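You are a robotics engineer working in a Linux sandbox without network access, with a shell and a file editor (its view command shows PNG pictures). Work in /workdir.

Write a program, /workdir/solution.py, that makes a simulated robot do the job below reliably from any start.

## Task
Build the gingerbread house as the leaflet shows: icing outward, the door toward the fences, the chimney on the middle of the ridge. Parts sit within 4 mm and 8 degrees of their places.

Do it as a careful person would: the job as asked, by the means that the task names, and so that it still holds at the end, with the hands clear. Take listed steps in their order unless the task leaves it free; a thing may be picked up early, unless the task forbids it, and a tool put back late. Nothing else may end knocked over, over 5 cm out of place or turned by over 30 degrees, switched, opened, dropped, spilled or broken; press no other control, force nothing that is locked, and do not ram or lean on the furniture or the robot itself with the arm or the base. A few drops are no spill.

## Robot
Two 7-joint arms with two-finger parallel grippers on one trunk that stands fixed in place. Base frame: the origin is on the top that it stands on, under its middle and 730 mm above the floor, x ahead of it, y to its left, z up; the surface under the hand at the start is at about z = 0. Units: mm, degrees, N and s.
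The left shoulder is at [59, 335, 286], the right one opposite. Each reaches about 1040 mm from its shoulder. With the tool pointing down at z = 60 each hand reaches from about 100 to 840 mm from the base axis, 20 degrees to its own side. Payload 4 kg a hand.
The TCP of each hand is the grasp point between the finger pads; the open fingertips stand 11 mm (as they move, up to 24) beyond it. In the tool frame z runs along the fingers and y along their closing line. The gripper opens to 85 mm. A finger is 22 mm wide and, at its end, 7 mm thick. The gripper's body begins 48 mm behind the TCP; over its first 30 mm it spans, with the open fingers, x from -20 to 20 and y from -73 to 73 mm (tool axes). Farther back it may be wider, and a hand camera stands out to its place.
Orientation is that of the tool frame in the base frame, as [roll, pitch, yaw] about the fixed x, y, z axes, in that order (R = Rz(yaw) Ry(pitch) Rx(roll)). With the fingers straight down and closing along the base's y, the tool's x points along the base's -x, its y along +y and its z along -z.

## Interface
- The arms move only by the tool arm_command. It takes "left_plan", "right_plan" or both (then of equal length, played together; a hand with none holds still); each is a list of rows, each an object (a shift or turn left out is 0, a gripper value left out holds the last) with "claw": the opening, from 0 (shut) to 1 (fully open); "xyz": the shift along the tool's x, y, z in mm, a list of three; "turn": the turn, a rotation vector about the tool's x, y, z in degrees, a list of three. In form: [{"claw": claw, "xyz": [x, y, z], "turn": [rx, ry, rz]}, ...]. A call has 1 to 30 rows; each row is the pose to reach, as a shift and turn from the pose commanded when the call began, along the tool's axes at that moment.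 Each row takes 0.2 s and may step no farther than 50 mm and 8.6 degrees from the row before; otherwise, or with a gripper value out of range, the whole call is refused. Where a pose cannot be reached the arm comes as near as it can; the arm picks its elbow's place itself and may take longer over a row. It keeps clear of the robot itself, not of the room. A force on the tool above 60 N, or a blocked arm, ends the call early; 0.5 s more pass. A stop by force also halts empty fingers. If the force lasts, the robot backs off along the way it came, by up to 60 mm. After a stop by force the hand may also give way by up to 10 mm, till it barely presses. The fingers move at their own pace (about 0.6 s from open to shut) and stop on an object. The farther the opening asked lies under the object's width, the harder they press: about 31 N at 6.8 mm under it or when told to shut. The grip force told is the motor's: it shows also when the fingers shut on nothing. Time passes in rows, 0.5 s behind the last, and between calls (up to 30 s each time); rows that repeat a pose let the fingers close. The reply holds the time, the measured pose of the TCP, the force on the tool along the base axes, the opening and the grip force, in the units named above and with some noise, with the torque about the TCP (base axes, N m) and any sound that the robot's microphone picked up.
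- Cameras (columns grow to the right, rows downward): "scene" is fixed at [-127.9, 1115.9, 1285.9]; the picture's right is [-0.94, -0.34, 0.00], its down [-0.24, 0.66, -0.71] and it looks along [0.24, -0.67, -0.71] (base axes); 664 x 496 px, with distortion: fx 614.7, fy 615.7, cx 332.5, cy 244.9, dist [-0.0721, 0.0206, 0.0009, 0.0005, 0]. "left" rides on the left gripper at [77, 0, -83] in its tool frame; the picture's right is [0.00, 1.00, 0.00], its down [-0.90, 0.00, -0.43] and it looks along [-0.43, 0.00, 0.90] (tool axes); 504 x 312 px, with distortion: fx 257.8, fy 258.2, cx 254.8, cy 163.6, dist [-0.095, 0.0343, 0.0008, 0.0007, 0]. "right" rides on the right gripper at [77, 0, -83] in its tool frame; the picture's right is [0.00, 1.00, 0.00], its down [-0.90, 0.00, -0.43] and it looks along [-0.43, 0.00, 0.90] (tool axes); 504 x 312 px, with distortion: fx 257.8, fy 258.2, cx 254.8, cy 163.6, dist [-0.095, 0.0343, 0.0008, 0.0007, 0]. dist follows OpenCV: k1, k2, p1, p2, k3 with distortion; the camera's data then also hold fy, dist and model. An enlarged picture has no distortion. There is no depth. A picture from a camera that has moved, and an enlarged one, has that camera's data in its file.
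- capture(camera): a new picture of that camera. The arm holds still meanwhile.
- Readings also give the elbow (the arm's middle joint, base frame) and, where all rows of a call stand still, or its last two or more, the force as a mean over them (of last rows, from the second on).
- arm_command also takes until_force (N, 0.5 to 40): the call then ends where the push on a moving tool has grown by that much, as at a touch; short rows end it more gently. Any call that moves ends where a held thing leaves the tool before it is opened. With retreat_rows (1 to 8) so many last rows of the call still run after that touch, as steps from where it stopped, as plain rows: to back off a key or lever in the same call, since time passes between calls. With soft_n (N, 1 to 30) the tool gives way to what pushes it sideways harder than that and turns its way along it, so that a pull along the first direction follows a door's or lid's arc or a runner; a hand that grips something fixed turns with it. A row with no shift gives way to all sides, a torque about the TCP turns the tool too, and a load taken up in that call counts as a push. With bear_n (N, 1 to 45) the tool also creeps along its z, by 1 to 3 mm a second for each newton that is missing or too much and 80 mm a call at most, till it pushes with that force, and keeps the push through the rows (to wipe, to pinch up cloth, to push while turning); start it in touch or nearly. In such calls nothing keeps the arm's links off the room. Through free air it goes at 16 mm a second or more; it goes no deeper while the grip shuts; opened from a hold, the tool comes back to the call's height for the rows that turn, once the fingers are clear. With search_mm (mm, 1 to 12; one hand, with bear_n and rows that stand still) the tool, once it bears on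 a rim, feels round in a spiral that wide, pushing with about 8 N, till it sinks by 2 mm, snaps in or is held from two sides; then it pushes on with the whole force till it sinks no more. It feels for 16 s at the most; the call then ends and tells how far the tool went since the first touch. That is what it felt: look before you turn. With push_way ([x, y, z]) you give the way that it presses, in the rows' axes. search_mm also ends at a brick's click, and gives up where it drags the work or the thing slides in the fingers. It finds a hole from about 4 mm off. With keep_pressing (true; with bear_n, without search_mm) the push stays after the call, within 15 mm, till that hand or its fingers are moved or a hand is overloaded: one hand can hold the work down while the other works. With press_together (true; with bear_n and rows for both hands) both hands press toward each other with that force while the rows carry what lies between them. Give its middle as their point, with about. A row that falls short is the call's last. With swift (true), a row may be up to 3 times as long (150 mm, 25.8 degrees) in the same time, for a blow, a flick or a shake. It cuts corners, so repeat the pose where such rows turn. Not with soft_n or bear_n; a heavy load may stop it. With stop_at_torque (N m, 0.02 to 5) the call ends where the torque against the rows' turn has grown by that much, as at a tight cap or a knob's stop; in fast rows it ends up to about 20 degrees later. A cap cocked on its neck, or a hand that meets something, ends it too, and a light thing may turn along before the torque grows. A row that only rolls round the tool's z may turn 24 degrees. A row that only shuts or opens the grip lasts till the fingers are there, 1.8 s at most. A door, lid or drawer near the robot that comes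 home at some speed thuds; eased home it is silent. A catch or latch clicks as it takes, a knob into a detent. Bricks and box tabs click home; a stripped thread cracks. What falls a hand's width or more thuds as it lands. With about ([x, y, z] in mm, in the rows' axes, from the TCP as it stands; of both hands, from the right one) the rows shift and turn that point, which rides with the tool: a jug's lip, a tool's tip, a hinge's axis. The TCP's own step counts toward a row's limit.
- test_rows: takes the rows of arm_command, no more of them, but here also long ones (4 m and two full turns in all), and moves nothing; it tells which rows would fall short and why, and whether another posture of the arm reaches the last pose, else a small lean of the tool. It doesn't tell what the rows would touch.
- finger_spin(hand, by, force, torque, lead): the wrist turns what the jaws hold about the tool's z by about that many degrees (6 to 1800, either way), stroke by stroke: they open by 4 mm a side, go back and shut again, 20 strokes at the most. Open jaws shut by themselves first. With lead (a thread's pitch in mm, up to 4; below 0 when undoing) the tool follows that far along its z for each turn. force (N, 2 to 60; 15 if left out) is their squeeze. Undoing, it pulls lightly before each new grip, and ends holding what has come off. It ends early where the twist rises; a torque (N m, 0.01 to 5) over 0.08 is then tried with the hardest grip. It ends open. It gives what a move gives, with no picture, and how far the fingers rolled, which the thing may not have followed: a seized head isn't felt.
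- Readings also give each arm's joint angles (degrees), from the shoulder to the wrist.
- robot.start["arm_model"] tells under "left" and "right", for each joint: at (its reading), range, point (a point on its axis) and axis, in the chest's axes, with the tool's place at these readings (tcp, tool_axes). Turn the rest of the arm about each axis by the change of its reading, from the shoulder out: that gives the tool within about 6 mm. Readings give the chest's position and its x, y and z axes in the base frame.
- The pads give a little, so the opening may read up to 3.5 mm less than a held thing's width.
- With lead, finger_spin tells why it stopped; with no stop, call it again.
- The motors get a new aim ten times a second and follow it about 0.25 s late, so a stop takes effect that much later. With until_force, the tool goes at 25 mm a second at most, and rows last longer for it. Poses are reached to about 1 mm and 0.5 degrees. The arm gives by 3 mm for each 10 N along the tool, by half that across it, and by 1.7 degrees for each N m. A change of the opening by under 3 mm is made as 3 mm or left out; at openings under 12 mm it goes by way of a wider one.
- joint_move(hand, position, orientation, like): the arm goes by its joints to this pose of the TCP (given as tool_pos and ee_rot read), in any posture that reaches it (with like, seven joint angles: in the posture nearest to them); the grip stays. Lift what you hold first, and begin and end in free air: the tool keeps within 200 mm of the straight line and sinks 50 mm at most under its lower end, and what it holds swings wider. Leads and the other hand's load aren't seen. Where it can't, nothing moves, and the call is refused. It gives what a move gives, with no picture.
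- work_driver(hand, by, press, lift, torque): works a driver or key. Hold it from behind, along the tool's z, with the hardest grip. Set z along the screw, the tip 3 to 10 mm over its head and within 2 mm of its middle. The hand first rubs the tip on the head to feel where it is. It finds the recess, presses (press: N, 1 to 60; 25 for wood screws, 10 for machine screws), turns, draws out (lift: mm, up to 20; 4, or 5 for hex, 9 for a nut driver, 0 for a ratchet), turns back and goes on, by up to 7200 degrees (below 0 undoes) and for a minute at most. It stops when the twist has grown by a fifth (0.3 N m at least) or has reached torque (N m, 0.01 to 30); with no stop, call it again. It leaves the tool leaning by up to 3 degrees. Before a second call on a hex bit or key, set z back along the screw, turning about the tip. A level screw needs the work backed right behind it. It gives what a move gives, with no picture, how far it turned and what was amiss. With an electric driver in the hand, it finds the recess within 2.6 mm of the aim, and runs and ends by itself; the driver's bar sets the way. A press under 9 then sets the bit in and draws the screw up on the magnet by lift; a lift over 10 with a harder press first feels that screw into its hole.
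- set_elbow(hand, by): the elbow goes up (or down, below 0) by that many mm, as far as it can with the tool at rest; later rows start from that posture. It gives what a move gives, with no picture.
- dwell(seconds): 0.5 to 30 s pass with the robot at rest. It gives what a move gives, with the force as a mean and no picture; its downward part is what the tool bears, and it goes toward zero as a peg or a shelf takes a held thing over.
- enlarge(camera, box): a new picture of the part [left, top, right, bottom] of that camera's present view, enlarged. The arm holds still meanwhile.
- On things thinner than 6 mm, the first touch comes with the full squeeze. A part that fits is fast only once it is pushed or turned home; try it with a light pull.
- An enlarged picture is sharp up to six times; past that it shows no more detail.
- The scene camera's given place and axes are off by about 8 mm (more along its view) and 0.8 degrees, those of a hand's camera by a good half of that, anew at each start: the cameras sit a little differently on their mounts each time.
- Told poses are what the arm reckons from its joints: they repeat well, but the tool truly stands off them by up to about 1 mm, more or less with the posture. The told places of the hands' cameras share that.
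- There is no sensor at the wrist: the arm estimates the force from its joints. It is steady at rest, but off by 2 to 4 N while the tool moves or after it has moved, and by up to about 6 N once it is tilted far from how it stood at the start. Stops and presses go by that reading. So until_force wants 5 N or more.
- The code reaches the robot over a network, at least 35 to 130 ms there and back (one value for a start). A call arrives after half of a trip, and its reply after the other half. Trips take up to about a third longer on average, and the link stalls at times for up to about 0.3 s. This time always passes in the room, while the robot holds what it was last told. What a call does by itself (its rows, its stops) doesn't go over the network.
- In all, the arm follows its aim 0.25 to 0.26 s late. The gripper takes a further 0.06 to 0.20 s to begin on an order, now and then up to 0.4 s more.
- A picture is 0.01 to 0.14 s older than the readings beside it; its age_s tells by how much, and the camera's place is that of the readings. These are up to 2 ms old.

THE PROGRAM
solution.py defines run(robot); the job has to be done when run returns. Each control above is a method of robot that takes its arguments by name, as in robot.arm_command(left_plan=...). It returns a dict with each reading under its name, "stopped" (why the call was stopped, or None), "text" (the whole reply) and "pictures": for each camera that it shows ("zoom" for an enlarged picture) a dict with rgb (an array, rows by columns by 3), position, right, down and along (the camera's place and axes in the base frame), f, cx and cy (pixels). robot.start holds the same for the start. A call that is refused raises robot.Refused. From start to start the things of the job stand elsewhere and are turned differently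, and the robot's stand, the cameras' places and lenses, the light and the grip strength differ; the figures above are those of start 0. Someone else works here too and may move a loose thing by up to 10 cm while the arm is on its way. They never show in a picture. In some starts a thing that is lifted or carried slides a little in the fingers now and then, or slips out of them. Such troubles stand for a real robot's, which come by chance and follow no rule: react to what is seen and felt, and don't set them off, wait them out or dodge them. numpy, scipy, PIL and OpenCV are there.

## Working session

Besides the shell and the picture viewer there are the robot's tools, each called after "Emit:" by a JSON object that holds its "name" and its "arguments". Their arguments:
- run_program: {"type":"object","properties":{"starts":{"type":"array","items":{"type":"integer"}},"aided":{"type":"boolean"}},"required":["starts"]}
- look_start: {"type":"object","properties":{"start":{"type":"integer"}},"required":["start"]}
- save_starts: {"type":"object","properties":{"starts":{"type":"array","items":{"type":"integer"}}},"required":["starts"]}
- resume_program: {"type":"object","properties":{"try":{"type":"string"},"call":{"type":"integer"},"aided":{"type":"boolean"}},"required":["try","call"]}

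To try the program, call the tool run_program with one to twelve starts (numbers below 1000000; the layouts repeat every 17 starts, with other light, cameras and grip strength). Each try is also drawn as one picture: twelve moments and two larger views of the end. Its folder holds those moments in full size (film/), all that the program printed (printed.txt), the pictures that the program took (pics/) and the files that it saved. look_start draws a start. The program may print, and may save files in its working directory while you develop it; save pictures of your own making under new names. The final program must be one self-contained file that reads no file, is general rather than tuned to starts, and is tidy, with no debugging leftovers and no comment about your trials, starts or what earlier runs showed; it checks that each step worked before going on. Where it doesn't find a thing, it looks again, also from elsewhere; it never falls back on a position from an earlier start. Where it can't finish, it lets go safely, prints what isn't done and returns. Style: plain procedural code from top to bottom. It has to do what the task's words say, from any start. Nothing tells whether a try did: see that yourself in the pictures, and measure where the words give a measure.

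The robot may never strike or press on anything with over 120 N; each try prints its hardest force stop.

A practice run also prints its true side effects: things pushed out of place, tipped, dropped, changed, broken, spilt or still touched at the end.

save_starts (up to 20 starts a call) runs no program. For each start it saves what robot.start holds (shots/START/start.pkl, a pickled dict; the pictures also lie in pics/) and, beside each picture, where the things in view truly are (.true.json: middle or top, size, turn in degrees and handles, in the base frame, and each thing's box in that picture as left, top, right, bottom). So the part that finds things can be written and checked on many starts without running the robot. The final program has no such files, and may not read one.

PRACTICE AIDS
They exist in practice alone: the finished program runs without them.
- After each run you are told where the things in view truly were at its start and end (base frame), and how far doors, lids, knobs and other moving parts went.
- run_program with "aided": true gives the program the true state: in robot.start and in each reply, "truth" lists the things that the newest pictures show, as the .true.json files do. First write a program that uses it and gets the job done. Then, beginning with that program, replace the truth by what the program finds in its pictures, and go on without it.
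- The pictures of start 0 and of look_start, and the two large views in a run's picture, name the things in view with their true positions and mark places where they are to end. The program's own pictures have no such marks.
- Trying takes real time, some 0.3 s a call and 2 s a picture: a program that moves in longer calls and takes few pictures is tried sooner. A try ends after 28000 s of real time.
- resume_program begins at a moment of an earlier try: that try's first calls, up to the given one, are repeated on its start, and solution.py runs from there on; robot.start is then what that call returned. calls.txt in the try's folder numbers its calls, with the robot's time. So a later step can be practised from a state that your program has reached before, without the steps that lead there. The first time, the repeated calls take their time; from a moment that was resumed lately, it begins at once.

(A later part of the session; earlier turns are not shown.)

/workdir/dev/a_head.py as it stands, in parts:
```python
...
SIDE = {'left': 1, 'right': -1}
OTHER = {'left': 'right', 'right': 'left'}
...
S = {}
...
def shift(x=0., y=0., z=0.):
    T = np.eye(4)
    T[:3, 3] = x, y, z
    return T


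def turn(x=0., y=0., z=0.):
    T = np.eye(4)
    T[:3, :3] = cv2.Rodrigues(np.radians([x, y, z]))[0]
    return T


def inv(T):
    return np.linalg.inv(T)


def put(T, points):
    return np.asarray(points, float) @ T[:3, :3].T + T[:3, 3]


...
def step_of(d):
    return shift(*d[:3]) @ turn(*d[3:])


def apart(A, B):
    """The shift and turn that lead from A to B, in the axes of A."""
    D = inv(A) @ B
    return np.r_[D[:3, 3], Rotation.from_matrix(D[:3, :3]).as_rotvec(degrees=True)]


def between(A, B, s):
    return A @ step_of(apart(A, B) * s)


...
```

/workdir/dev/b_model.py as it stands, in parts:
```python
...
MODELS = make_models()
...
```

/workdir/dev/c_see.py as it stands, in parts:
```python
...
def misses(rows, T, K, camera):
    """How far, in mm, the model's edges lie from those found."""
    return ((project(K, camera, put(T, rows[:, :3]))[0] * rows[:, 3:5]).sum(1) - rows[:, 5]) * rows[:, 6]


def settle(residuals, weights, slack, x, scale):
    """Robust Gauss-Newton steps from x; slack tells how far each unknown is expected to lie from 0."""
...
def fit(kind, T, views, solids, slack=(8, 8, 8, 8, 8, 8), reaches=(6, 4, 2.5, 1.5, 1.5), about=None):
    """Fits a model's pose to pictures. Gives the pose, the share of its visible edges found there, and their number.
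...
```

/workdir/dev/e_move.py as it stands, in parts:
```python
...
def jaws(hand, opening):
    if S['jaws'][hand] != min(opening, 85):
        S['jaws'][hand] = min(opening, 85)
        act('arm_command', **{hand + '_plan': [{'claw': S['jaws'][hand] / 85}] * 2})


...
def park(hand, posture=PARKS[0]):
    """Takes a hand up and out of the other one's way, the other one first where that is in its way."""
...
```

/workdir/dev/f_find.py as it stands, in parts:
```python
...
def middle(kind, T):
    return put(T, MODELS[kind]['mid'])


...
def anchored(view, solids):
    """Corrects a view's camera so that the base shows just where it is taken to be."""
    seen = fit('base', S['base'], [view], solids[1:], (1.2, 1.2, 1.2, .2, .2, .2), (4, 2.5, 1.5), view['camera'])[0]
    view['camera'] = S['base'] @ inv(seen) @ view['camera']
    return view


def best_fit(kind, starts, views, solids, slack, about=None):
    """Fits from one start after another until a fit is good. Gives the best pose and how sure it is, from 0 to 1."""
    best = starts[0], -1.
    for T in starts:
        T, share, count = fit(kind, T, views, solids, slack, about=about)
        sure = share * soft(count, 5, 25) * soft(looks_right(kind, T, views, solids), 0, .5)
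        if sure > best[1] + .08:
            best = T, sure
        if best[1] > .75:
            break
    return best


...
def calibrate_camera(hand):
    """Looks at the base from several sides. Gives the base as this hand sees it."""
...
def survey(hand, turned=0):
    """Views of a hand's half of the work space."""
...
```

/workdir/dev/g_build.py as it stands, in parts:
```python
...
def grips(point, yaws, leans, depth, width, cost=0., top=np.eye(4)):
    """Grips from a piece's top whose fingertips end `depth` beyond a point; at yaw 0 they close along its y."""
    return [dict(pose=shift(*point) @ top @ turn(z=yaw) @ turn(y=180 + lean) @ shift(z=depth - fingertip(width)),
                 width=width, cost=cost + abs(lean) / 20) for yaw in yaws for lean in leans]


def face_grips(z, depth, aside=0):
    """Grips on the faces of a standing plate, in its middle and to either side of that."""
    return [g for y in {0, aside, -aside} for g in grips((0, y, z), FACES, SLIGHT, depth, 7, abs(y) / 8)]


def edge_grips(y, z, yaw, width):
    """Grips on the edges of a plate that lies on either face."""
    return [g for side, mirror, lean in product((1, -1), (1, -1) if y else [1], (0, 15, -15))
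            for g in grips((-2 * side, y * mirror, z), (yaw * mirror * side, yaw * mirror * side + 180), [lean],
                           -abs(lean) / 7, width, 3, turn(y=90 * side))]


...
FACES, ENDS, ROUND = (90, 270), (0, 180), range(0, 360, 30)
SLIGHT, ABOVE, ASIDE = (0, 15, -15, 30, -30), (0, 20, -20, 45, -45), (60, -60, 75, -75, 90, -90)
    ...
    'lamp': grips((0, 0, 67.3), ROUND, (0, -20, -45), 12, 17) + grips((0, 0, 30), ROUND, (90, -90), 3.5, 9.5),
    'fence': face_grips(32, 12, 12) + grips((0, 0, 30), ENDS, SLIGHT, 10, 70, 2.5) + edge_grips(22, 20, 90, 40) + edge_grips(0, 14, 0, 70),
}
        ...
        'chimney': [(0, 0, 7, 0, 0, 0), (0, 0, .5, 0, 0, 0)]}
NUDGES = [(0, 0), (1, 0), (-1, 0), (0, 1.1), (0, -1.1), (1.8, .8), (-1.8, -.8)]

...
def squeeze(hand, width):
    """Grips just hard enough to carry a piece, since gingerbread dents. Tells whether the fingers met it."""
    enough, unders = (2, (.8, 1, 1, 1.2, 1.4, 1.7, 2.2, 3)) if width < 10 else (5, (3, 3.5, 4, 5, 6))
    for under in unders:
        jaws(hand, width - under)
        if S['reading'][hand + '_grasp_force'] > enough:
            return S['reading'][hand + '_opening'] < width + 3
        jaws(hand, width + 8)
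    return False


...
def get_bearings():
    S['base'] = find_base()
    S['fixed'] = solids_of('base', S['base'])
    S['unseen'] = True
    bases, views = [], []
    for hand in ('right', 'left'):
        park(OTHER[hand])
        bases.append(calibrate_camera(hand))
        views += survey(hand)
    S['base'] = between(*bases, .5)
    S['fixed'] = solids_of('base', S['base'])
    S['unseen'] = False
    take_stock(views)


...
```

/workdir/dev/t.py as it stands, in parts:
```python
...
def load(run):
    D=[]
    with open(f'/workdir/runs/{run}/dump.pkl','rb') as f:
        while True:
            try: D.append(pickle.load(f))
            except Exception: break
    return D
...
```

```bash
cd /workdir/dev && cat z_log.py t.py mock.py mk.sh
```

```text
# ================================================================ development logging
import pickle as _pk, time as _tm, traceback as _tb
np.set_printoptions(precision=1, suppress=True, linewidth=200)
_L = {'f': None, 'truth': [], 'views': [], 'n': 0}
_NAME = {'wall': 'gingerbread wall', 'fir': 'gingerbread fir', 'fence': 'gingerbread fence', 'roof': 'gingerbread roof',
         'chimney': 'gingerbread chimney', 'lamp': 'candy lamp', 'base': 'slotted base'}
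def _log(*a):
    if _L['f'] is None: _L['f'] = open('log.txt', 'w'); _L['t0'] = _tm.time(); _L['d'] = open('dump.pkl', 'wb')
    print('%4.0f' % S['reading']['t'], *a, file=_L['f'], flush=True)
def _dump(tag, **k):
    if _L['f'] is None: _log('')
    _pk.dump(dict(tag=tag, t=S['reading']['t'], **k), _L['d']); _L['d'].flush()
def _state():
    return {k: v for k, v in S.items() if k not in ('robot', 'reading')}
def _true(kind, T):
    c = [t for t in _L['truth'] if t['name'] == _NAME.get(kind, kind)]
    if not c or T is None: return ''
    t = min(c, key=lambda t: np.linalg.norm(middle(kind, T) - t['centre']))
    return 'true %s yaw %.0f tilt %.0f err %s' % ([int(x) for x in t['centre']], t['yaw'], t['tilt'], middle(kind, T) - t['centre'])
def _pose(kind, T):
    return '%s %s' % (middle(kind, T), Rotation.from_matrix(T[:3, :3]).as_euler('xyz', degrees=True))
class _Robot:
    def __init__(s, r): s.r, s.start, s.Refused = r, r.start, r.Refused
    def __getattr__(s, name):
        def call(**k):
            try: out = getattr(s.r, name)(**k)
            except s.r.Refused as e:
                _log('REFUSED', name, str(e)[:200]); raise
            _L['n'] += 1
            if out.get('truth'): _L['truth'] = out['truth']
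            extra = [l for l in out.get('text', '').split('\n') if l.startswith(('heard', 'hardest', 'stopped'))]
            extra = [l for l in extra if not l.startswith('hardest') or l != _L.get('hard')]
            for l in extra:
                if l.startswith('hardest'): _L['hard'] = l
            if extra: _log('  #%d' % _L['n'], name, [l[:110] for l in extra])
            return out
        return call
def _wrap(name):
    def deco(f):
        old = globals()[name]
        globals()[name] = lambda *a, **k: f(old, *a, **k)
    return deco
@_wrap('make_view')
def _(old, picture, hand, balls):
    v = old(picture, hand, balls); v['id'] = len(_L['views']); _L['views'].append(0)
    _dump('view', id=v['id'], hand=hand, balls=balls.astype(np.float32), pic={**picture, 'rgb': cv2.imencode('.png', picture['rgb'])[1]}, truth=_L['truth'])
    return v
@_wrap('best_fit')
def _(old, kind, starts, views, solids, slack, about=None):
    T, sure = old(kind, starts, views, solids, slack, about)
    _dump('fit', kind=kind, starts=starts, views=[(v['id'], v['camera']) for v in views], slack=slack, about=about, T=T, sure=sure, state=_state())
    _L['fit'] = 'v%s sure %.2f moved %s' % ([v['id'] for v in views], sure, apart(starts[0], T))
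    return T, sure
@_wrap('calibrate')
def _(old, hand, views, base):
    b, share = old(hand, views, base); _log('calibrate', hand, '%.2f' % share, S['mount'][hand], apart(np.eye(4), b), _true('base', b)); return b, share
@_wrap('take_stock')
def _(old, views):
    _dump('stock', views=[(v['id'], v['camera']) for v in views], state=_state())
    old(views)
    for p in S['pieces']: _log('stock', p['name'], p['T'] is not None and _pose(p['kind'], p['T']))
@_wrap('likely')
def _(old, kind, rests, views, region, count):
    _dump('likely', kind=kind, views=[(v['id'], v['camera']) for v in views], state=_state())
    out = old(kind, rests, views, region, count); _log('  likely', kind, ['%.2f %s' % (r, middle(kind, T).round().astype(int)) for r, T in out[:4]]); return out
@_wrap('confirm')
def _(old, piece, T):
    out = old(piece, T); _log('  confirm', bool(out), _L.get('fit'), _true(piece['kind'], piece['T'] if out else T)); return out
@_wrap('choose_grip')
def _(old, piece):
    r = old(piece)
    if r: Z = piece['T'] @ r[1]['pose']; _log('  grip', r[0], 'w', r[1]['width'], 'lean %.0f yaw %.0f' % (angle(r[1]['pose'][:3, 2], -UP), np.degrees(np.arctan2(Z[1, 0], Z[0, 0]))))
    return r
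@_wrap('still_there')
def _(old, hand, piece, views):
    T = piece['T']; out = old(hand, piece, views); _log('  still', out, 'v%d' % (len(_L['views']) - 1), apart(T, piece['T']), _true(piece['kind'], piece['T'])); return out
@_wrap('squeeze')
def _(old, hand, width):
    out = old(hand, width); _log('  squeeze', out, S['jaws'][hand], S['reading'][hand + '_opening'], S['reading'][hand + '_grasp_force']); return out
@_wrap('measure_held')
def _(old, hand, piece):
    try: old(hand, piece)
    finally: _log('    held', _L.get('fit'), '| goal', apart(goal_of(piece) @ min(MODELS[piece['kind']]['same'], key=lambda s: np.linalg.norm(apart(goal_of(piece) @ s, piece['T'])[3:])), piece['T']), _true(piece['kind'], piece['T']))
@_wrap('line_up')
def _(old, hand, piece, target, slack):
    out = old(hand, piece, target, slack); _log('  lined', out, apart(target, piece['T'])); return out
@_wrap('sink')
def _(old, hand, piece, above, goal):
    out = old(hand, piece, above, goal); _log('  sink', piece['name'], out, apart(goal, piece['T']), S['reading'][hand + '_grasp_force']); return out
@_wrap('hand_over')
def _(old, hand, piece):
    _log('  HANDOVER', piece['name'], 'call', _L['n']); return old(hand, piece)
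@_wrap('inspect')
def _(old):
    _log('== inspect call', _L['n']); _dump('piece', name='inspect', call=_L['n'], state=_state()); return old()
@_wrap('sits_right')
def _(old, piece, views, spare):
    out = old(piece, views, spare); _log('  sits', piece['name'], out, np.array(off_place(piece)), _L.get('fit'), _true(piece['kind'], piece['T'])); return out
@_wrap('fit_in')
def _(old, piece):
    _log('==', piece['name'], 'call', _L['n'], 'real %.0f' % (_tm.time() - _L['t0'])); _dump('piece', name=piece['name'], call=_L['n'], state=_state()); return old(piece)
_init = Hitch.__init__
def _hitch(self, *a): _log('  HITCH', *a); _init(self, *a)
Hitch.__init__ = _hitch
@_wrap('run')
def _(old, robot):
    try: old(_Robot(robot))
    except Exception:
        _log('CRASH', _tb.format_exc()); raise
    _log('END', [p['name'] for p in S['pieces'] if not p['done']], 'real %.0f' % (_tm.time() - _L['t0']))
import sys, pickle, time
src=''.join(open('/workdir/dev/'+f).read() for f in ('a_head.py','b_model.py','c_see.py','d_arm.py','e_move.py','f_find.py','g_build.py'))
exec(compile(src,'sol','exec'))
np.set_printoptions(precision=2,suppress=True,linewidth=180)
def reset():
    S['mount']={h:np.zeros(6) for h in SIDE}; S['balance']={h:np.ones(3,np.float32) for h in SIDE}
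def views_of(s):
    V=pickle.load(open(f'/workdir/runs/008_start{s}/views.pkl','rb')); out=[]
    for x in V:
        S['reading']=x['reading']; v=make_view(x['pic'],x['hand'],np.vstack([arm_balls(h) for h in SIDE]+[STAND])); v['tag']=x['tag']; v['truth']=x['truth']; v['zoom']='dist' not in x['pic']; out.append(v)
    return out
KIND={'door gable':'door gable','window gable':'window gable','gingerbread wall':'wall','gingerbread fir':'fir','gingerbread fence':'fence','gingerbread roof':'roof','gingerbread chimney':'chimney','candy lamp':'lamp','slotted base':'base'}
def true_parts(views):
    out={}
    for v in views:
        for t in v['truth']:
            k=KIND.get(t['name'])
            if k: out[(k,tuple(t['centre']))]=t
    res=[]
    for (k,c),t in out.items():
        if k=='base': T=shift(c[0],c[1],34)
        elif k in('roof','chimney'): T=shift(*c)@turn(z=t['yaw'])@(turn(z=90) if k=='chimney' else np.eye(4))@shift(*-MODELS[k]['mid'])
        else: T=shift(c[0]+(2 if k=='door gable' else 0),c[1],12)
        res.append((k,T,t))
    return res
def draw(view,items,solids=[],crop=None,found=True):
    im=view['image'][...,::-1].copy(); pts=[]
    z=1
    for kind,T in items:
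        rows=match(kind,T,view,solids,1.5)
        if not len(rows): continue
        px=project(view['K'],view['camera'],put(T,rows[:,:3]))[0]; e=misses(rows,T,view['K'],view['camera']); pts.append(np.c_[px,e,rows[:,7]])
    if not pts: return im if not crop else np.zeros((crop,crop,3),np.uint8)
    pts=np.vstack(pts); o=np.zeros(2)
    if crop:
        c=(pts[:,:2].max(0)+pts[:,:2].min(0))/2; h=np.ptp(pts[:,:2],axis=0).max()/2*1.15+10; z=crop/2/h; o=c-h
        im=cv2.warpAffine(im,np.array([[z,0,-o[0]*z],[0,z,-o[1]*z]]),(crop,crop),flags=cv2.INTER_CUBIC)
    for u,w,e,s in pts:
        col=(255,0,255) if s<.1 else (0,255,0) if abs(e)<.5 else (255,255,0) if e>0 else (255,0,0)
        cv2.circle(im,(int((u-o[0])*z*16),int((w-o[1])*z*16)),20,col,-1,cv2.LINE_AA,4)
    return im
def sheet(ims,cols,name='/tmp/m.png'):
    ims=list(ims)+[ims[0]*0]*(-len(ims)%cols)
    cv2.imwrite(name,np.vstack([np.hstack(ims[i:i+cols]) for i in range(0,len(ims),cols)]))
def prepared(s):
    reset(); V=views_of(s); P=true_parts(V); B=[T for k,T,t in P if k=='base'][0]
    for h in SIDE:
        vs=[v for v in V if v['hand']==h and v['tag'] in('over','cal')]
        white_balance(h,vs,B)
        b,sh=calibrate(h,vs,B)
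        for v in V:
            if v['hand']==h: v['camera']=v['told']@step_of(S['mount'][h])
    return V,P,B
def rack(k,T):
    w={'door gable':60,'window gable':60,'wall':45,'fence':35,'fir':9,'lamp':5}[k]
    s=block(oblong(-10,10,-w-7,w+7),0,14,WHITE,0); return (s,T@s['at'])
def all_solids(P,skip=None):
    return [x for kk,TT,t in P if TT is not skip for x in solids_of(kk,TT)]+[rack(kk,TT) for kk,TT,t in P if kk not in('base','roof','chimney')]
def why(hand,q,riding,solids,robot):
    b=arm_at(hand,q,riding); G=[room_gap(b),solid_gap(b,solids),ball_gap(b,robot)]
    return ' '.join('%s %.0f(#%d/%d at %s)'%(n,g.min(),g.argmin(),len(riding),b[g.argmin(),:3].round().astype(int).tolist()) for n,g in zip(('room','solid','robot'),G) if g.min()<28)
def why_route(hand,T):
    start,end=np.array(S['reading'][hand+'_joint angles']),joints_for(hand,T)
    scene=riding_on(hand),standing(S['held'].get(hand)),rest_of_robot(hand)
    print('route',hand,start.round(),end.round(),tool(hand)[:3,3],T[:3,3]); print(' first',why(hand,start,*scene),'| last',why(hand,end,*scene))
    first,last=gaps(hand,[start,end],*scene)
    for height in [0,*range(120,540,80)]:
        raised=[joints_for(hand,shift(z=height-P[2,3])@P) for P in (tool(hand),T) if P[2,3]<height-15]
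        if any(q is None for q in raised): print('  ',height,'no ik'); continue
        stops=[start,*raised,end]
        path=np.vstack([np.linspace(a,b,int(np.abs(b-a).max()/2.5)+2) for a,b in zip(stops,stops[1:])])
        need=np.minimum(np.minimum(first+.6*np.abs(path-start).max(1),last+.6*np.abs(path-end).max(1))-4,25)
        g=gaps(hand,path,*scene)-need; i=g.argmin(); print('  ',height,'%d/%d need %.0f'%(i,len(path),need[i]),why(hand,path[i],*scene))
def load(run):
    D=[]
    with open(f'/workdir/runs/{run}/dump.pkl','rb') as f:
        while True:
            try: D.append(pickle.load(f))
            except Exception: break
    return D
def get_views(D,pairs):
    raw={d['id']:d for d in D if d['tag']=='view'}; out=[]
    for i,cam in pairs:
        d=raw[i]; v=make_view({**d['pic'],'rgb':cv2.imdecode(d['pic']['rgb'],1)},d['hand'],d['balls'].astype(float)); v['id']=i; v['truth']=d['truth']
        if cam is not None: v['camera']=cam
        out.append(v)
    return out
def fit_of(D,vid):
    d=[d for d in D if d['tag']=='fit' and vid in [i for i,_ in d['views']]][-1]
    S.update(d['state']); V=get_views(D,d['views'])
    ps=[p for p in S['pieces'] if p['kind']==d['kind'] and p['T'] is not None]
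    piece=min(ps,key=lambda p:np.linalg.norm(p['T'][:3,3]-d['starts'][0][:3,3])) if ps else None
    if piece and np.linalg.norm(piece['T'][:3,3]-d['starts'][0][:3,3])>30: piece=None
    return d,V,standing(piece)
def show(run,vids,size=480,cols=4,base=False):
    D=load(run); ims=[]
    for vid in vids:
        d,V,sol=fit_of(D,vid)
        for v in V:
            im=draw(v,[(d['kind'],d['T'])],sol,size); cv2.putText(im,'%d %s'%(v['id'],v['hand']),(3,14),0,.5,(0,255,0),1); ims.append(im)
    sheet(ims,cols)
# kinematic dry run of the planner on the saved layouts (no pictures)
exec(open('/workdir/dev/t.py').read())
import json, glob
class Mock:
    class Refused(Exception): pass
    def __init__(m,s):
        m.start=pickle.load(open(f'/workdir/shots/{s}/start.pkl','rb')); m.r=dict(m.start); m.t=0; m.n=0
    def set(m,hand,T,q):
        m.r=dict(m.r); m.r[hand+'_tool_pos']=list(T[:3,3]); m.r[hand+'_ee_rot']=list(Rotation.from_matrix(T[:3,:3]).as_euler('xyz',degrees=True))
        m.r[hand+'_joint angles']=list(q); m.r[hand+'_elbow']=list(pose_of(hand,q)[1]); m.r['stopped']=None; m.n+=1
        return m.r
    def joint_move(m,hand,position,orientation,like):
        m.t+=.7+np.abs(np.array(like)-m.r[hand+'_joint angles']).max()/19.5
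        return m.set(hand,pose_of(hand,like)[0],like)
    def arm_command(m,until_force=None,**k):
        (name,rows),=k.items(); hand=name[:-5]; m.t+=.5+.2*len(rows)
        if 'claw' in rows[0]:
            m.r=dict(m.r); w=rows[0]['claw']*85; c=getattr(m,'width',None)
            m.r[hand+'_opening']=max(w,c-.1) if c and hand==m.hand else w; m.r[hand+'_grasp_force']=20; return m.r
        T=tool(hand)@shift(*rows[-1]['xyz'])@turn(*rows[-1]['turn']); q=joints_for(hand,T)
        assert q is not None
        return m.set(hand,T,q)
def truth_of(s):
    out={}
    for f in glob.glob(f'/workdir/shots/{s}/pics/*.true.json'):
        for t in json.load(open(f))['things']:
            if t['name'] in KIND: out[(KIND[t['name']],tuple(t['centre']))]=t
    return out
def layout(s):
    tr=truth_of(s); c=[c for k,c in tr if k=='base'][0]; B=shift(c[0],c[1],34); S['base']=B; S['fixed']=solids_of('base',B); S['unseen']=False
    rel={'door gable':(140,270),'window gable':(140,-270),'left wall':(80,260),'right wall':(80,-260),'left fir':(25,320),'right fir':(25,-320),'left fence':(25,210),'right fence':(25,-210),'lamp':(-65,-355)}
    for p in S['pieces']:
        k=p['kind']
        if p['name'] in rel: p['T']=B@shift(*rel[p['name']],-22); S['fixed']+=rack_under(k,p['T'])
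        else:
            ts=sorted([t for (kk,c),t in tr.items() if kk==k],key=lambda t:-t['centre'][1])
            if not ts or len(ts)<2 and k=='roof': print('missing',k); ts=ts+[dict(centre=[220,-280 if k=='roof' else 346,25],yaw=0,tilt=0)]
            t=ts[p['name']=='right roof']
            R=turn(z=t['yaw']+(90 if k=='chimney' else 0))
            if k=='chimney' and t['tilt']>60: R=R@turn(x=90)
            p['T']=shift(*t['centre'])@R@shift(*-MODELS[k]['mid'])
def close_up(hand,kind,T): return {'camera':eye_of(hand,tool(hand))}
def snap(hand,*a): return None
def best_fit(kind,starts,*a,**k): return starts[0],1.
def still_there(*a): return True
def anchored(v,s): return v
_sq=squeeze
def squeeze(hand,width):
    S['robot'].width,S['robot'].hand=width,hand; return _sq(hand,width)
_lg=let_go
def let_go(hand,width):
    S['robot'].width=None if S['robot'].hand==hand else S['robot'].width; _lg(hand,width)
_cg=choose_grip
def choose_grip(piece):
    r=_cg(piece)
    if r:
        hand,g=r; Z=(piece['T']@g['pose']); S['line']+=' %s %s w%d lean%.0f yaw%.0f room%.0f'%(piece['name'],hand[0],g['width'],angle(g['pose'][:3,2],-UP),np.degrees(np.arctan2(Z[1,0],Z[0,0])),taking(hand,piece,g)[0])
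    return r
_pl=place
def place(hand,piece,way):
    _pl(hand,piece,way); S['line']+='/%.0f;'%setting(hand,piece,way,piece['in hand'],piece['width'])[0]
_ho=hand_over
def hand_over(hand,piece):
    g,T=meeting(hand,piece,piece['in hand'],piece['width']); S['line']+=' HANDOVER at %s w%d lean%.0f'%(middle(piece['kind'],T).round(),g['width'],angle(g['pose'][:3,2],-UP)); return _ho(hand,piece)
_tv=travel
def travel(hand,T):
    try: _tv(hand,T)
    except Hitch:
        why_route(hand,T); raise SystemExit
if __name__=='__main__':
  for s in map(int,sys.argv[1:]):
    r=Mock(s); begin(r); layout(s); t0=time.time(); S['line']=''
    S['unseen']=True
    for hand in ('right','left'):
        park(OTHER[hand])
        for around,rise in ((0, 55), (60, 84), (100, 55), (180, 70), (260, 70)):
            look_along(hand,S['base'][:3,3],around*SIDE[hand],rise,300,[90])
        survey(hand)
    S['unseen']=False
    t1=r.t
    for p in S['pieces']: fit_in(p)
    inspect()
    print('==',s,'sim %.0f+%.0f s, %d moves, cpu %.0f s'%(t1,r.t-t1,r.n,time.time()-t0),[p['name'] for p in S['pieces'] if not p['done']]); print(S['line'])
#!/bin/sh
# mk.sh [extra files]: builds solution.py
cd /workdir/dev && cat a_head.py b_model.py c_see.py d_arm.py e_move.py f_find.py g_build.py "$@" > ../solution.py && python3 -m py_compile ../solution.py && wc -l ../solution.py
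```

```bash
cd /workdir/dev && ls -la /tmp/c_*.pkl; df -h /workdir | tail -1; python3 - <<'E'
import pickle
o=pickle.load(open('/tmp/c_017_start17.pkl','rb'))
print(o['true base'],o['base'][:3,3],o['mount'],len(o['cal']),len(o['fits']))
print(o['fits'][3]['true'])
E
```

```text
-rw-r--r-- 1 agent agent 3950404 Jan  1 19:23 /tmp/c_017_start17.pkl
-rw-r--r-- 1 agent agent 2872331 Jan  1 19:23 /tmp/c_017_start18.pkl
-rw-r--r-- 1 agent agent 2993779 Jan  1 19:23 /tmp/c_017_start19.pkl
-rw-r--r-- 1 agent agent 3701651 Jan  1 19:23 /tmp/c_017_start22.pkl
-rw-r--r-- 1 agent agent 3043546 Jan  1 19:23 /tmp/c_017_start23.pkl
-rw-r--r-- 1 agent agent 3261237 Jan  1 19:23 /tmp/c_017_start24.pkl
-rw-r--r-- 1 agent agent 3125951 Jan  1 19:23 /tmp/c_017_start26.pkl
-rw-r--r-- 1 agent agent 3507634 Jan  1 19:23 /tmp/c_017_start27.pkl
-rw-r--r-- 1 agent agent 2956186 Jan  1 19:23 /tmp/c_017_start29.pkl
-rw-r--r-- 1 agent agent 3005601 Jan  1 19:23 /tmp/c_017_start30.pkl
-rw-r--r-- 1 agent agent 3158570 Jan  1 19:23 /tmp/c_017_start32.pkl
-rw-r--r-- 1 agent agent 3608342 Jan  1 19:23 /tmp/c_017_start33.pkl
/dev/vda        252G  5.1G   77G   7% /
[332. -30.  34.] [331.79722838 -30.54880085  34.16083244] {'left': array([ 2.1823403 , -4.45296674,  4.96237391,  0.44413926, -0.16053584,
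       -0.02343501]), 'right': array([-0.41964819, -3.42878454, -4.81646193,  0.1545279 , -0.49171092,
       -0.22168353])} 24 97
{'name': 'door gable', 'centre': [315.0, -30.0, 102.0], 'size': [169.0, 10.0, 128.0], 'yaw': -90.0, 'tilt': 1, 'foot_top_z': [38.0, 167.0]}
```

```bash
cd /workdir/dev && cat > c2.py <<'E'
exec(open('/workdir/dev/t.py').read())
import glob
C={f[7:-4]:pickle.load(open(f,'rb')) for f in sorted(glob.glob('/tmp/c_017*.pkl'))}
def jointcal(o,zs=.4,vs=(.15,.001),use=lambda v:v['cal'],ms=(5,.8)):
    V=[v for v in o['cal'].values() if use(v) and len(v['rows'])>20]; B0=shift(*o['base'][:2,3],34)@turn(z=apart(np.eye(4),o['base'])[5])
    n=len(V); x=np.r_[o['mount']['left'],o['mount']['right'],np.zeros(6+6*n)]
    slack=np.r_[[ms[0]]*3,[ms[1]]*3,[ms[0]]*3,[ms[1]]*3,20,20,zs,.05,.05,10,([vs[0]]*3+[vs[1]]*3)*n]
    def cam(x,i):
        v=V[i]; m=x[:6] if v['hand']=='left' else x[6:12]; d=x[18+6*i:24+6*i]
        return shift(*d[:3])@v['told']@turn(*d[3:])@step_of(m)
    def res(x):
        P=B0@step_of(x[12:18]); return np.concatenate([misses(v['rows'][::2],P,v['K'],cam(x,i)) for i,v in enumerate(V)])
    w=np.concatenate([v['rows'][::2,7] for v in V])*2
    x=settle(res,w,slack,x,.6)
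    return {'left':x[:6],'right':x[6:12]},B0@step_of(x[12:18]),x[18:].reshape(-1,6),V
def anchor(v,cam,B,slack,scale=.6):
    rows=v['brows']
    if len(rows)<3 or slack is None: return cam
    x=settle(lambda x:misses(rows,B,v['K'],cam@step_of(x)),rows[:,7]/(.5+rows[:,6])**2,np.array(slack,float),np.zeros(6),scale)
    return cam@step_of(x)
def refit(f,cams):
    T=f['T']; about=shift(*middle(f['kind'],T)) if f['about'] is None else f['about']; rest=inv(about)@T
    F=[(v['rows'],v['K'],c) for v,c in zip(f['views'],cams) if len(v['rows'])]; every=np.vstack([r for r,_,_ in F])
    res=lambda x:np.concatenate([misses(r,about@step_of(x)@rest,K,c) for r,K,c in F])
    x=settle(res,every[:,7]/(.5+every[:,6])**2,np.array([20,20,20,*f['slack'][3:]],float),np.zeros(6),1.)
    x=settle(res,every[:,7]/(.5+every[:,6])**2,np.array([20,20,20,*f['slack'][3:]],float),x,.6)
    return about@step_of(x)@rest
BIAS={'door gable':[1.2,0,0],'window gable':[0,0,0]}
def evaluate(name,camsof,types=('held','sits')):
    E=[]
    for run,o in C.items():
        B,get=camsof(o)
        for f in o['fits']:
            if f['typ'] not in types or f['kind']=='fence' and run[-2:] in('18','23','27','22','32'): continue
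            T=refit(f,[get(v) for v in f['views']]); e=put(inv(B),middle(f['kind'],T))-(np.array(f['true']['centre'])-o['true base'])
            E.append((list(MODELS).index(f['kind']),int(run[-2:]),*e))
    E=np.array(E); R=E[:,2:].copy()
    for k in set(E[:,0]): R[E[:,0]==k]-=np.median(R[E[:,0]==k],0)
    n=np.linalg.norm(R,axis=1)
    print('%-34s n %d rms %s norm p50 %.2f p90 %.2f p99 %.2f max %.2f'%(name,len(E),np.sqrt((R**2).mean(0)),*np.percentile(n,[50,90,99,100])))
    return E
if __name__=='__main__':
    E=evaluate('current',lambda o:(o['base'],lambda v:v['camera']))
    for k in sorted(set(E[:,0])): print(list(MODELS)[int(k)],np.median(E[E[:,0]==k,2:],0),E[E[:,0]==k,2:].std(0))
    evaluate('unanchored',lambda o:(o['base'],lambda v:v['told']@step_of(o['mount'][v['hand']])))
    for nm,kw in (('joint',{}),('joint all',dict(use=lambda v:True)),('joint all loose',dict(use=lambda v:True,vs=(.4,.05)))):
        for o in C.values(): o['J']=jointcal(o,**kw)
        print(np.array([o['J'][1][:3,3]-o['true base'] for o in C.values()]).std(0),np.vstack([o['J'][2] for o in C.values()]).std(0))
        for sl in (None,(1.2,1.2,1.2,.2,.2,.2),(.5,.5,.5,.08,.08,.08)):
            evaluate(nm+' '+str(sl and sl[::3]),lambda o:(o['J'][1],lambda v:anchor(v,v['told']@step_of(o['J'][0][v['hand']]),o['J'][1],sl)))
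E
time python3 c2.py
```

```text
current                            n 779 rms [0.42 0.59 0.68] norm p50 0.70 p90 1.43 p99 2.86 max 3.94
door gable [ 1.58  0.06 -0.46] [0.37 0.34 0.35]
window gable [-0.13 -0.15 -0.68] [0.31 0.35 0.38]
wall [-0.14  0.19 -0.57] [0.38 0.76 0.53]
roof [-0.11 -0.04 -0.2 ] [0.48 0.56 0.72]
chimney [ 0.05 -0.25 -0.3 ] [0.66 0.85 0.85]
fir [-0.05  0.09 -1.28] [0.33 0.54 0.96]
lamp [ 0.09 -0.03  0.21] [0.31 0.33 0.3 ]
fence [-0.21  0.   -0.24] [0.45 0.55 0.71]
unanchored                         n 779 rms [0.8  0.93 1.51] norm p50 1.59 p90 2.84 p99 4.86 max 5.75
[0.43 0.45 0.26] [0.3 0.2 0.1 0.  0.  0. ]
joint None                         n 779 rms [0.88 1.03 1.54] norm p50 1.54 p90 2.94 p99 6.17 max 8.29
joint (1.2, 0.2)                   n 779 rms [0.46 0.61 0.73] norm p50 0.74 p90 1.52 p99 3.20 max 5.21
joint (0.5, 0.08)                  n 779 rms [0.61 0.74 1.02] norm p50 0.88 p90 2.04 p99 4.11 max 8.18
[0.52 0.42 0.36] [0.25 0.16 0.07 0.   0.   0.  ]
joint all None                     n 779 rms [0.84 0.94 1.5 ] norm p50 1.51 p90 2.77 p99 5.85 max 7.99
joint all (1.2, 0.2)               n 779 rms [0.45 0.59 0.68] norm p50 0.73 p90 1.54 p99 2.96 max 3.60
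joint all (0.5, 0.08)              n 779 rms [0.58 0.65 0.96] norm p50 0.84 p90 1.83 p99 4.39 max 6.99
[0.53 0.43 0.27] [0.36 0.27 0.11 0.02 0.03 0.01]
joint all loose None               n 779 rms [0.76 0.92 1.48] norm p50 1.50 p90 2.78 p99 4.97 max 6.63
joint all loose (1.2, 0.2)         n 779 rms [0.39 0.54 0.58] norm p50 0.69 p90 1.31 p99 2.26 max 3.07
joint all loose (0.5, 0.08)        n 779 rms [0.47 0.59 0.8 ] norm p50 0.79 p90 1.64 p99 3.23 max 4.18
real	1m19.287s
user	1m32.054s
sys	0m0.259s
```

```bash
cd /workdir/dev && cat > c3.py <<'E'
exec(open('/workdir/dev/c2.py').read().split("if __name__")[0])
# per-view anchor corrections, by holder / watcher
for run,o in C.items():
    out={}
    for f in o['fits']:
        for v in f['views']:
            if f['typ']!='held' or len(v['brows'])<40: continue
            cam=v['told']@step_of(o['mount'][v['hand']]); a=anchor(v,cam,o['base'],(1.2,1.2,1.2,.2,.2,.2))
            out.setdefault((v['hand'],'hold' if f['holder']==v['hand'] else 'watch'),[]).append(np.r_[apart(cam,a),a[:3,3]-cam[:3,3]])
    for k,a in sorted(out.items()):
        a=np.array(a); print(run[-2:],k[0][0],k[1][0],len(a),'cam',np.median(a,0)[:6].round(1),'sd',a.std(0)[:6].round(1),'world',np.median(a,0)[6:].round(1))
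E
python3 c3.py | head -48
```

```text
17 l h 40 cam [-0.3 -0.   0.8  0.  -0.   0. ] sd [0.5 0.4 0.2 0.  0.  0. ] world [ 0.7 -0.3 -0.7]
17 l w 29 cam [-0.5 -0.2  0.3  0.  -0.1 -0. ] sd [0.5 0.3 0.3 0.1 0.1 0. ] world [ 0.6 -0.1 -0.6]
17 r h 31 cam [ 0.   0.  -0.5 -0.  -0.  -0. ] sd [0.7 0.4 0.4 0.  0.1 0. ] world [-0.8 -0.1  0.5]
17 r w 29 cam [-0.1 -0.1  0.   0.   0.  -0. ] sd [0.3 0.5 0.4 0.1 0.  0. ] world [-0.5  0.1  0.3]
18 l h 21 cam [-0.  -0.4 -0.   0.   0.1 -0.1] sd [0.4 0.3 0.1 0.  0.  0.1] world [-0.5 -0.  -0.2]
18 l w 23 cam [-0.2  0.2  0.1 -0.   0.  -0.1] sd [0.4 0.3 0.3 0.1 0.  0. ] world [-0.3  0.3 -0.3]
18 r h 23 cam [ 0.1 -0.2 -0.3  0.  -0.1  0.2] sd [0.4 0.3 0.4 0.  0.  0. ] world [ 0.6 -0.2  0.1]
18 r w 12 cam [-0.4 -0.1 -0.   0.  -0.1  0.1] sd [0.2 0.1 0.3 0.  0.1 0.1] world [ 0.4 -0.   0.1]
19 l h 23 cam [-0.3 -0.2  0.8  0.  -0.1  0.1] sd [0.4 0.4 0.3 0.  0.1 0. ] world [-0.5  0.4 -0.8]
19 l w 23 cam [-0.  -0.3  0.1  0.  -0.   0. ] sd [0.3 0.4 0.4 0.1 0.  0. ] world [-0.3  0.2 -0.7]
19 r h 26 cam [-0.2  0.1 -0.3 -0.   0.  -0.1] sd [0.4 0.5 0.2 0.  0.  0. ] world [ 0.4 -0.2  0.4]
19 r w 19 cam [-0.2 -0.1 -0.1  0.   0.  -0.1] sd [0.3 0.3 0.2 0.  0.  0.1] world [ 0.4 -0.2  0.2]
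22 l h 16 cam [-0.3 -0.4  0.6  0.   0.  -0. ] sd [0.5 0.6 0.2 0.  0.  0. ] world [ 0.3 -0.7 -0.6]
22 l w 27 cam [-0.2 -0.4  0.4  0.1 -0.  -0. ] sd [0.3 0.3 0.3 0.1 0.1 0. ] world [ 0.2 -0.3 -0.6]
22 r h 37 cam [ 0.   0.1 -0.3 -0.  -0.   0. ] sd [0.2 0.3 0.3 0.  0.  0. ] world [-0.2  0.1  0.3]
22 r w 27 cam [-0.4  0.4 -0.  -0.  -0.1  0.1] sd [0.3 0.3 0.1 0.  0.1 0. ] world [-0.5  0.1  0.3]
23 l h 18 cam [-0.1 -0.1  0.1  0.   0.  -0.1] sd [0.4 0.3 0.1 0.1 0.1 0. ] world [-0.4 -0.2 -0.2]
23 l w 27 cam [ 0.   0.3  0.  -0.   0.  -0. ] sd [0.3 0.2 0.4 0.  0.  0. ] world [-0.2  0.1  0.2]
23 r h 27 cam [ 0.2  0.1 -0.   0.  -0.   0.1] sd [0.9 0.6 0.6 0.  0.1 0. ] world [ 1.2 -0.1  0.1]
23 r w 10 cam [-0.7 -0.3 -0.1  0.  -0.1  0.1] sd [0.2 0.3 0.7 0.  0.  0.1] world [ 1.1 -0.  -0.1]
24 l h 20 cam [-0.2 -1.   0.8  0.1 -0.   0.1] sd [0.4 0.4 0.4 0.  0.1 0. ] world [-0.5 -0.5 -1.2]
24 l w 32 cam [ 0.2 -0.2  0.3 -0.   0.   0. ] sd [0.3 0.3 0.5 0.1 0.  0. ] world [-0.3 -0.2 -0.5]
24 r h 38 cam [-0.1  0.3 -0.1 -0.  -0.  -0. ] sd [0.6 0.6 0.6 0.  0.  0. ] world [0.8 0.6 0.4]
24 r w 15 cam [-0.2 -0.4  0.2 -0.  -0.  -0. ] sd [0.7 0.5 0.4 0.1 0.1 0. ] world [0.8 0.7 0.2]
26 l h 22 cam [-0.  -0.5  0.2  0.1  0.   0.1] sd [0.5 0.2 0.2 0.  0.  0. ] world [-0.4 -0.4 -0.4]
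26 l w 23 cam [ 0.1 -0.4  0.1  0.1  0.   0. ] sd [0.2 0.3 0.4 0.1 0.  0. ] world [-0.5 -0.3 -0.2]
26 r h 32 cam [ 0.2 -0.5 -0.4  0.   0.  -0. ] sd [0.4 0.5 0.4 0.  0.  0. ] world [0.6 0.4 0.1]
26 r w 14 cam [-0.2 -0.5  0.3  0.1  0.  -0.1] sd [0.6 0.5 0.4 0.1 0.1 0. ] world [0.7 0.8 0.1]
27 l h 37 cam [ 0.1 -0.5  0.2  0.  -0.   0. ] sd [0.2 0.2 0.2 0.  0.  0. ] world [ 0.3 -0.2 -0.3]
27 l w 18 cam [-0.4 -0.3  0.2  0.  -0.1  0. ] sd [0.4 0.4 0.2 0.1 0.  0. ] world [ 0.4  0.  -0.5]
27 r h 27 cam [-0.   0.2 -0.4 -0.   0.  -0.1] sd [0.3 0.2 0.2 0.  0.  0. ] world [-0.3 -0.   0.4]
27 r w 33 cam [-0.3  0.1  0.1 -0.  -0.  -0. ] sd [0.1 0.1 0.1 0.  0.  0. ] world [-0.3  0.   0.1]
29 l h 20 cam [ 0.1  0.2 -0.2 -0.  -0.   0.1] sd [0.6 0.3 0.4 0.  0.1 0. ] world [-0.5  0.3  0.3]
29 l w 26 cam [-0.1  0.3  0.1 -0.  -0.   0.1] sd [0.5 0.2 0.1 0.  0.1 0.1] world [-0.3  0.4 -0.1]
29 r h 29 cam [ 0.  -0.6  0.5  0.1  0.  -0.1] sd [0.4 0.3 0.2 0.  0.  0. ] world [ 0.3 -0.4 -0.7]
29 r w 14 cam [ 0.  -0.2  0.1  0.   0.1 -0.1] sd [0.4 0.5 0.2 0.  0.  0. ] world [ 0.5 -0.2 -0.4]
30 l h 20 cam [-0.4 -0.1  0.2  0.  -0.1  0.1] sd [0.2 0.4 0.2 0.  0.  0.1] world [ 0.6 -0.1 -0.3]
30 l w 26 cam [-0.3 -0.2  0.3  0.  -0.1  0.1] sd [0.2 0.2 0.2 0.  0.  0.1] world [ 0.4 -0.1 -0.3]
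30 r h 29 cam [ 0.1  0.4  0.3 -0.   0.  -0.1] sd [0.6 0.4 0.4 0.  0.  0. ] world [-0.8  0.4 -0.1]
30 r w 14 cam [-0.  -0.   0.2 -0.   0.1 -0.1] sd [0.5 0.3 0.5 0.  0.1 0.1] world [-0.8  0.4  0.1]
32 l h 25 cam [-0.2 -0.2  0.1  0.  -0.1  0.1] sd [0.3 0.6 0.3 0.  0.  0. ] world [-0.1 -0.5 -0.2]
32 l w 27 cam [-0.  -0.1  0.4  0.  -0.   0.1] sd [0.2 0.2 0.3 0.  0.  0. ] world [ 0.1 -0.3 -0.2]
32 r h 33 cam [-0.  -0.2  0.   0.   0.  -0.1] sd [0.3 0.4 0.3 0.  0.  0. ] world [-0.1  0.4  0. ]
32 r w 18 cam [-0.2 -0.2  1.  -0.1  0.  -0. ] sd [0.2 0.2 0.3 0.  0.  0. ] world [-0.   1.  -0.3]
33 l h 40 cam [-0.7 -0.4  0.5  0.1 -0.  -0.1] sd [0.5 0.4 0.3 0.  0.  0.1] world [ 0.7  0.2 -0.7]
33 l w 16 cam [ 0.3 -0.3 -0.1  0.1  0.1 -0. ] sd [0.5 0.2 0.2 0.1 0.1 0. ] world [ 0.3  0.2 -0.6]
33 r h 29 cam [ 0.   0.6 -0.4 -0.  -0.   0.1] sd [0.2 0.3 0.4 0.  0.1 0.1] world [-0.3 -0.3  0.6]
33 r w 25 cam [-0.2  0.1 -0.2  0.  -0.1  0.1] sd [0.5 0.5 0.4 0.1 0.1 0.1] world [-0.5 -0.1  0.5]
```

```bash
cd /workdir/dev && cat > c4.py <<'E'
exec(open('/workdir/dev/c2.py').read().split("if __name__")[0])
def handcal(o,hand,zs=10,vs=(.15,.001),use=lambda v:v['cal'],ms=(5,.8),tilt=.05):
    V=[v for v in o['cal'].values() if use(v) and len(v['rows'])>20 and v['hand']==hand]; B0=shift(*o['base'][:2,3],34)@turn(z=apart(np.eye(4),o['base'])[5])
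    n=len(V); x=np.r_[o['mount'][hand],np.zeros(6+6*n)]
    slack=np.r_[[ms[0]]*3,[ms[1]]*3,20,20,zs,tilt,tilt,10,([vs[0]]*3+[vs[1]]*3)*n]
    def cam(x,i):
        d=x[12+6*i:18+6*i]
        return shift(*d[:3])@V[i]['told']@turn(*d[3:])@step_of(x[:6])
    def res(x):
        P=B0@step_of(x[6:12]); return np.concatenate([misses(v['rows'][::2],P,v['K'],cam(x,i)) for i,v in enumerate(V)])
    w=np.concatenate([v['rows'][::2,7] for v in V])*2
    x=settle(res,w,slack,x,.6)
    return x[:6],B0@step_of(x[6:12])
def variant(nm,sls,**kw):
    for o in C.values():
        H={h:handcal(o,h,**kw) for h in SIDE}; B=between(H['left'][1],H['right'][1],.5)
        o['J']=H,B
    for sl in sls:
        def camsof(o):
            H,B=o['J']
            return B,lambda v:anchor(v,B@inv(H[v['hand']][1])@v['told']@step_of(H[v['hand']][0]),B,sl)
        evaluate(nm+' '+str(sl and sl[::3]),camsof)
if __name__=='__main__':
    sls=(None,(1.2,1.2,1.2,.2,.2,.2),(.6,.6,.6,.1,.1,.1))
    variant('own',sls)
    variant('own z.4',sls,zs=.4)
    variant('own z.4 loose',sls,zs=.4,vs=(.4,.05))
    variant('own z.4 all loose',sls+((2.5,2.5,2.5,.2,.2,.2),(2,2,2,.5,.5,.5)),zs=.4,vs=(.4,.05),use=lambda v:True)
E
time python3 c4.py
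```

```text
own None                           n 779 rms [0.52 0.63 0.65] norm p50 0.80 p90 1.60 p99 2.49 max 3.75
own (1.2, 0.2)                     n 779 rms [0.37 0.53 0.48] norm p50 0.65 p90 1.16 p99 1.86 max 3.95
own (0.6, 0.1)                     n 779 rms [0.38 0.53 0.49] norm p50 0.66 p90 1.20 p99 1.87 max 3.95
own z.4 None                       n 779 rms [0.52 0.62 0.71] norm p50 0.81 p90 1.64 p99 2.69 max 4.14
own z.4 (1.2, 0.2)                 n 779 rms [0.37 0.52 0.5 ] norm p50 0.64 p90 1.17 p99 1.88 max 3.53
own z.4 (0.6, 0.1)                 n 779 rms [0.38 0.52 0.5 ] norm p50 0.65 p90 1.20 p99 1.88 max 3.49
own z.4 loose None                 n 779 rms [0.5  0.61 0.75] norm p50 0.82 p90 1.67 p99 2.73 max 4.36
own z.4 loose (1.2, 0.2)           n 779 rms [0.37 0.51 0.5 ] norm p50 0.64 p90 1.20 p99 1.90 max 3.32
own z.4 loose (0.6, 0.1)           n 779 rms [0.38 0.52 0.51] norm p50 0.65 p90 1.20 p99 1.89 max 3.26
own z.4 all loose None             n 779 rms [0.5  0.61 0.74] norm p50 0.84 p90 1.64 p99 2.52 max 3.86
own z.4 all loose (1.2, 0.2)       n 779 rms [0.37 0.51 0.49] norm p50 0.63 p90 1.17 p99 1.87 max 3.31
own z.4 all loose (0.6, 0.1)       n 779 rms [0.38 0.52 0.5 ] norm p50 0.66 p90 1.18 p99 1.85 max 3.29
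own z.4 all loose (2.5, 0.2)       n 779 rms [0.37 0.52 0.49] norm p50 0.65 p90 1.17 p99 1.88 max 3.36
own z.4 all loose (2, 0.5)         n 779 rms [0.37 0.51 0.49] norm p50 0.63 p90 1.19 p99 1.89 max 3.37
real	1m27.728s
user	1m38.137s
sys	0m0.078s
```

```bash
cd /workdir/runs && for d in 017_start*; do awk -v r=${d#017_start} '/^ *[0-9]+ == /{n=$3" "$4} /squeeze/{print r, n, $3,$4,$5,$6}' $d/log.txt; done > /tmp/sq.txt; python3 - <<'E'
import collections
D=collections.defaultdict(list)
for l in open('/tmp/sq.txt'):
    p=l.split(); k=p[2] if p[2]!='call' else p[1]
    D[k].append('%s:%s/%s/%s'%(p[0],p[4][:4],p[5],p[6]))
for k in ('roof','lamp','chimney'): print(k,' '.join(D[k]))
for k in ('gable','wall','fir','fence'):
    f=sorted(float(x.split('/')[-1]) for x in D[k]); print(k,len(f),f[:3],f[len(f)//2],[x for x in D[k] if float(x.split('/')[-1])>6.5], collections.Counter(x.split(':')[1].split('/')[0] for x in D[k]))
E
```

```text
roof 17:18/20.0/6.4 17:18/20.0/5.8 18:18/20.0/8.6 18:18/20.0/8.9 19:18/20.4/5.4 19:18/19.9/5.1 22:18/19.9/7.8 22:18/19.9/8.2 23:18/20.0/9.4 23:18/20.0/9.8 24:18/20.4/5.8 24:18/20.0/5.6 26:18/19.9/7.9 26:18/19.9/8.3 27:18/20.0/7.2 27:18/20.0/6.5 29:18/20.1/7.8 29:18/20.1/7.4 30:18/19.6/10.0 30:18/19.6/10.3 32:18/19.9/6.9 32:18/19.9/6.6 33:17.5/19.9/5.5 33:18/19.9/5.1 33:18/19.9/5.9
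lamp 17:14/16.8/6.5 18:14/16.9/8.8 19:14/16.8/6.4 22:14/16.8/9.2 23:14/16.8/11.0 24:13.5/16.6/8.8 26:14/16.8/8.7 27:14/16.7/6.7 29:14/16.7/8.0 30:14/16.8/11.9 32:14/16.8/7.5 33:14/16.8/5.1
chimney 17:23.0/25.2/5.3 17:31.5/34.4/6.7 18:25.5/27.3/6.0 19:31.0/33.6/5.1 22:44/45.6/5.7 22:31.5/34.1/6.7 23:25.5/27.6/6.4 24:25.0/27.4/6.7 26:25.5/27.2/7.1 27:23.0/24.8/7.2 27:31.5/34.4/8.2 29:25.5/27.7/6.0 30:25.5/27.2/7.0 32:25.0/27.3/7.8 33:23.0/25.2/5.3 33:31.0/33.6/6.5
gable 25 [2.1, 2.1, 2.2] 2.9 [] Counter({'6.2': 13, '6': 12})
wall 25 [2.1, 2.1, 2.1] 2.8 ['27:6.2/6.5/22.9'] Counter({'6.2': 14, '6': 11})
fir 26 [2.1, 2.2, 2.3] 3.1 [] Counter({'6.2': 16, '6': 10})
fence 31 [0.0, 0.0, 0.0] 2.9 ['19:65/67.6/6.6', '32:67/66.3/22.7', '33:64/67.2/7.2'] Counter({'78': 9, '6.2': 8, '65': 5, '6': 3, '66.5': 2, '67': 2, '66': 1, '64': 1})
```

```bash
cd /workdir/dev && python3 - <<'E'
import re
def sub(f,a,b):
    s=open(f).read(); assert s.count(a)==1,(f,a,s.count(a)); open(f,'w').write(s.replace(a,b))
sub('g_build.py',"face_grips(32, 12, 12) + grips((0, 0, 30), ENDS, SLIGHT, 10, 70, 2.5) + edge_grips(22, 20, 90, 40) + edge_grips(0, 14, 0, 70),",
 "face_grips(32, 11, 20) + edge_grips(22, 20, 90, 40) + edge_grips(0, 14, 0, 70),")
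sub('g_build.py',"""    enough, unders = (2, (.8, 1, 1, 1.2, 1.4, 1.7, 2.2, 3)) if width < 10 else (5, (3, 3.5, 4, 5, 6))
    for under in unders:
        jaws(hand, width - under)
        if S['reading'][hand + '_grasp_force'] > enough:
            return S['reading'][hand + '_opening'] < width + 3
        jaws(hand, width + 8)
    return False
""","""    enough, unders = next(row[1:] for row in SQUEEZES if width < row[0])
    for i, under in enumerate(unders):
        jaws(hand, width - under)
        force = S['reading'][hand + '_grasp_force']
        if force > enough and (force < 15 or i > 1):
            return S['reading'][hand + '_opening'] < width + 3
        jaws(hand, width + 8)
    return False
""")
sub('g_build.py',"""NUDGES = [""","""# For plates, candy and blocks: the width up to which a row holds, the force that is enough, and the mm to try.
SQUEEZES = [(10, 2, (.8, 1, 1, 1.2, 1.4, 1.7, 2.2, 3)), (22, 5, (3, 3.5, 4, 5, 6)), (85, 3, (2.3, 2.9, 3.5, 4.2, 5, 6))]
NUDGES = [""")
sub('f_find.py',"seen = fit('base', S['base'], [view],","seen = fit('base', S['bases'][view['hand']], [view],")
sub('f_find.py',"""        if sure > best[1] + .08:
            best = T, sure
        if best[1] > .75:""","""        if sure > best[1] + .1:
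            best = T, sure
        if best[1] > .65:""")
sub('g_build.py',"""    bases, views = [], []
    for hand in ('right', 'left'):
        park(OTHER[hand])
        bases.append(calibrate_camera(hand))
        views += survey(hand)
    S['base'] = between(*bases, .5)
""","""    S['bases'], views = {}, []
    for hand in ('right', 'left'):
        park(OTHER[hand])
        S['bases'][hand] = calibrate_camera(hand)
        views += survey(hand)
    S['base'] = between(*S['bases'].values(), .5)
""")
E
sed -i "s/S\['base'\]=B; S\['fixed'\]/S['base']=B; S['bases']={h:B for h in SIDE}; S['fixed']/" mock.py
(python3 mock.py 1 5 16 > /tmp/m1.txt 2>&1 & python3 mock.py 6 11 10 > /tmp/m2.txt 2>&1; wait); cat /tmp/m1.txt /tmp/m2.txt | grep -o -e '^==.*' -e 'left fence.*' -e 'Error.*' -e '.*: .*'
```

```text
== 1 sim 82+633 s, 235 moves, cpu 25 s []
left fence l w7 lean15 yaw-90 room5/3; right fence l w7 lean15 yaw90 room5/5;
== 5 sim 88+693 s, 245 moves, cpu 41 s []
left fence r w7 lean15 yaw-90 room5/3; right fence l w7 lean15 yaw90 room5/5;
== 16 sim 79+668 s, 249 moves, cpu 33 s []
left fence l w7 lean15 yaw90 room5/2; right fence r w7 lean15 yaw-90 room5/5;
== 6 sim 84+639 s, 234 moves, cpu 25 s []
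left fence l w7 lean15 yaw-90 room5/3; right fence l w7 lean15 yaw90 room5/5;
== 11 sim 89+656 s, 240 moves, cpu 25 s []
left fence r w7 lean15 yaw-90 room5/3; right fence l w7 lean15 yaw90 room5/5;
== 10 sim 83+653 s, 244 moves, cpu 26 s []
left fence l w7 lean15 yaw-90 room5/3; right fence l w7 lean15 yaw90 room5/5;
```

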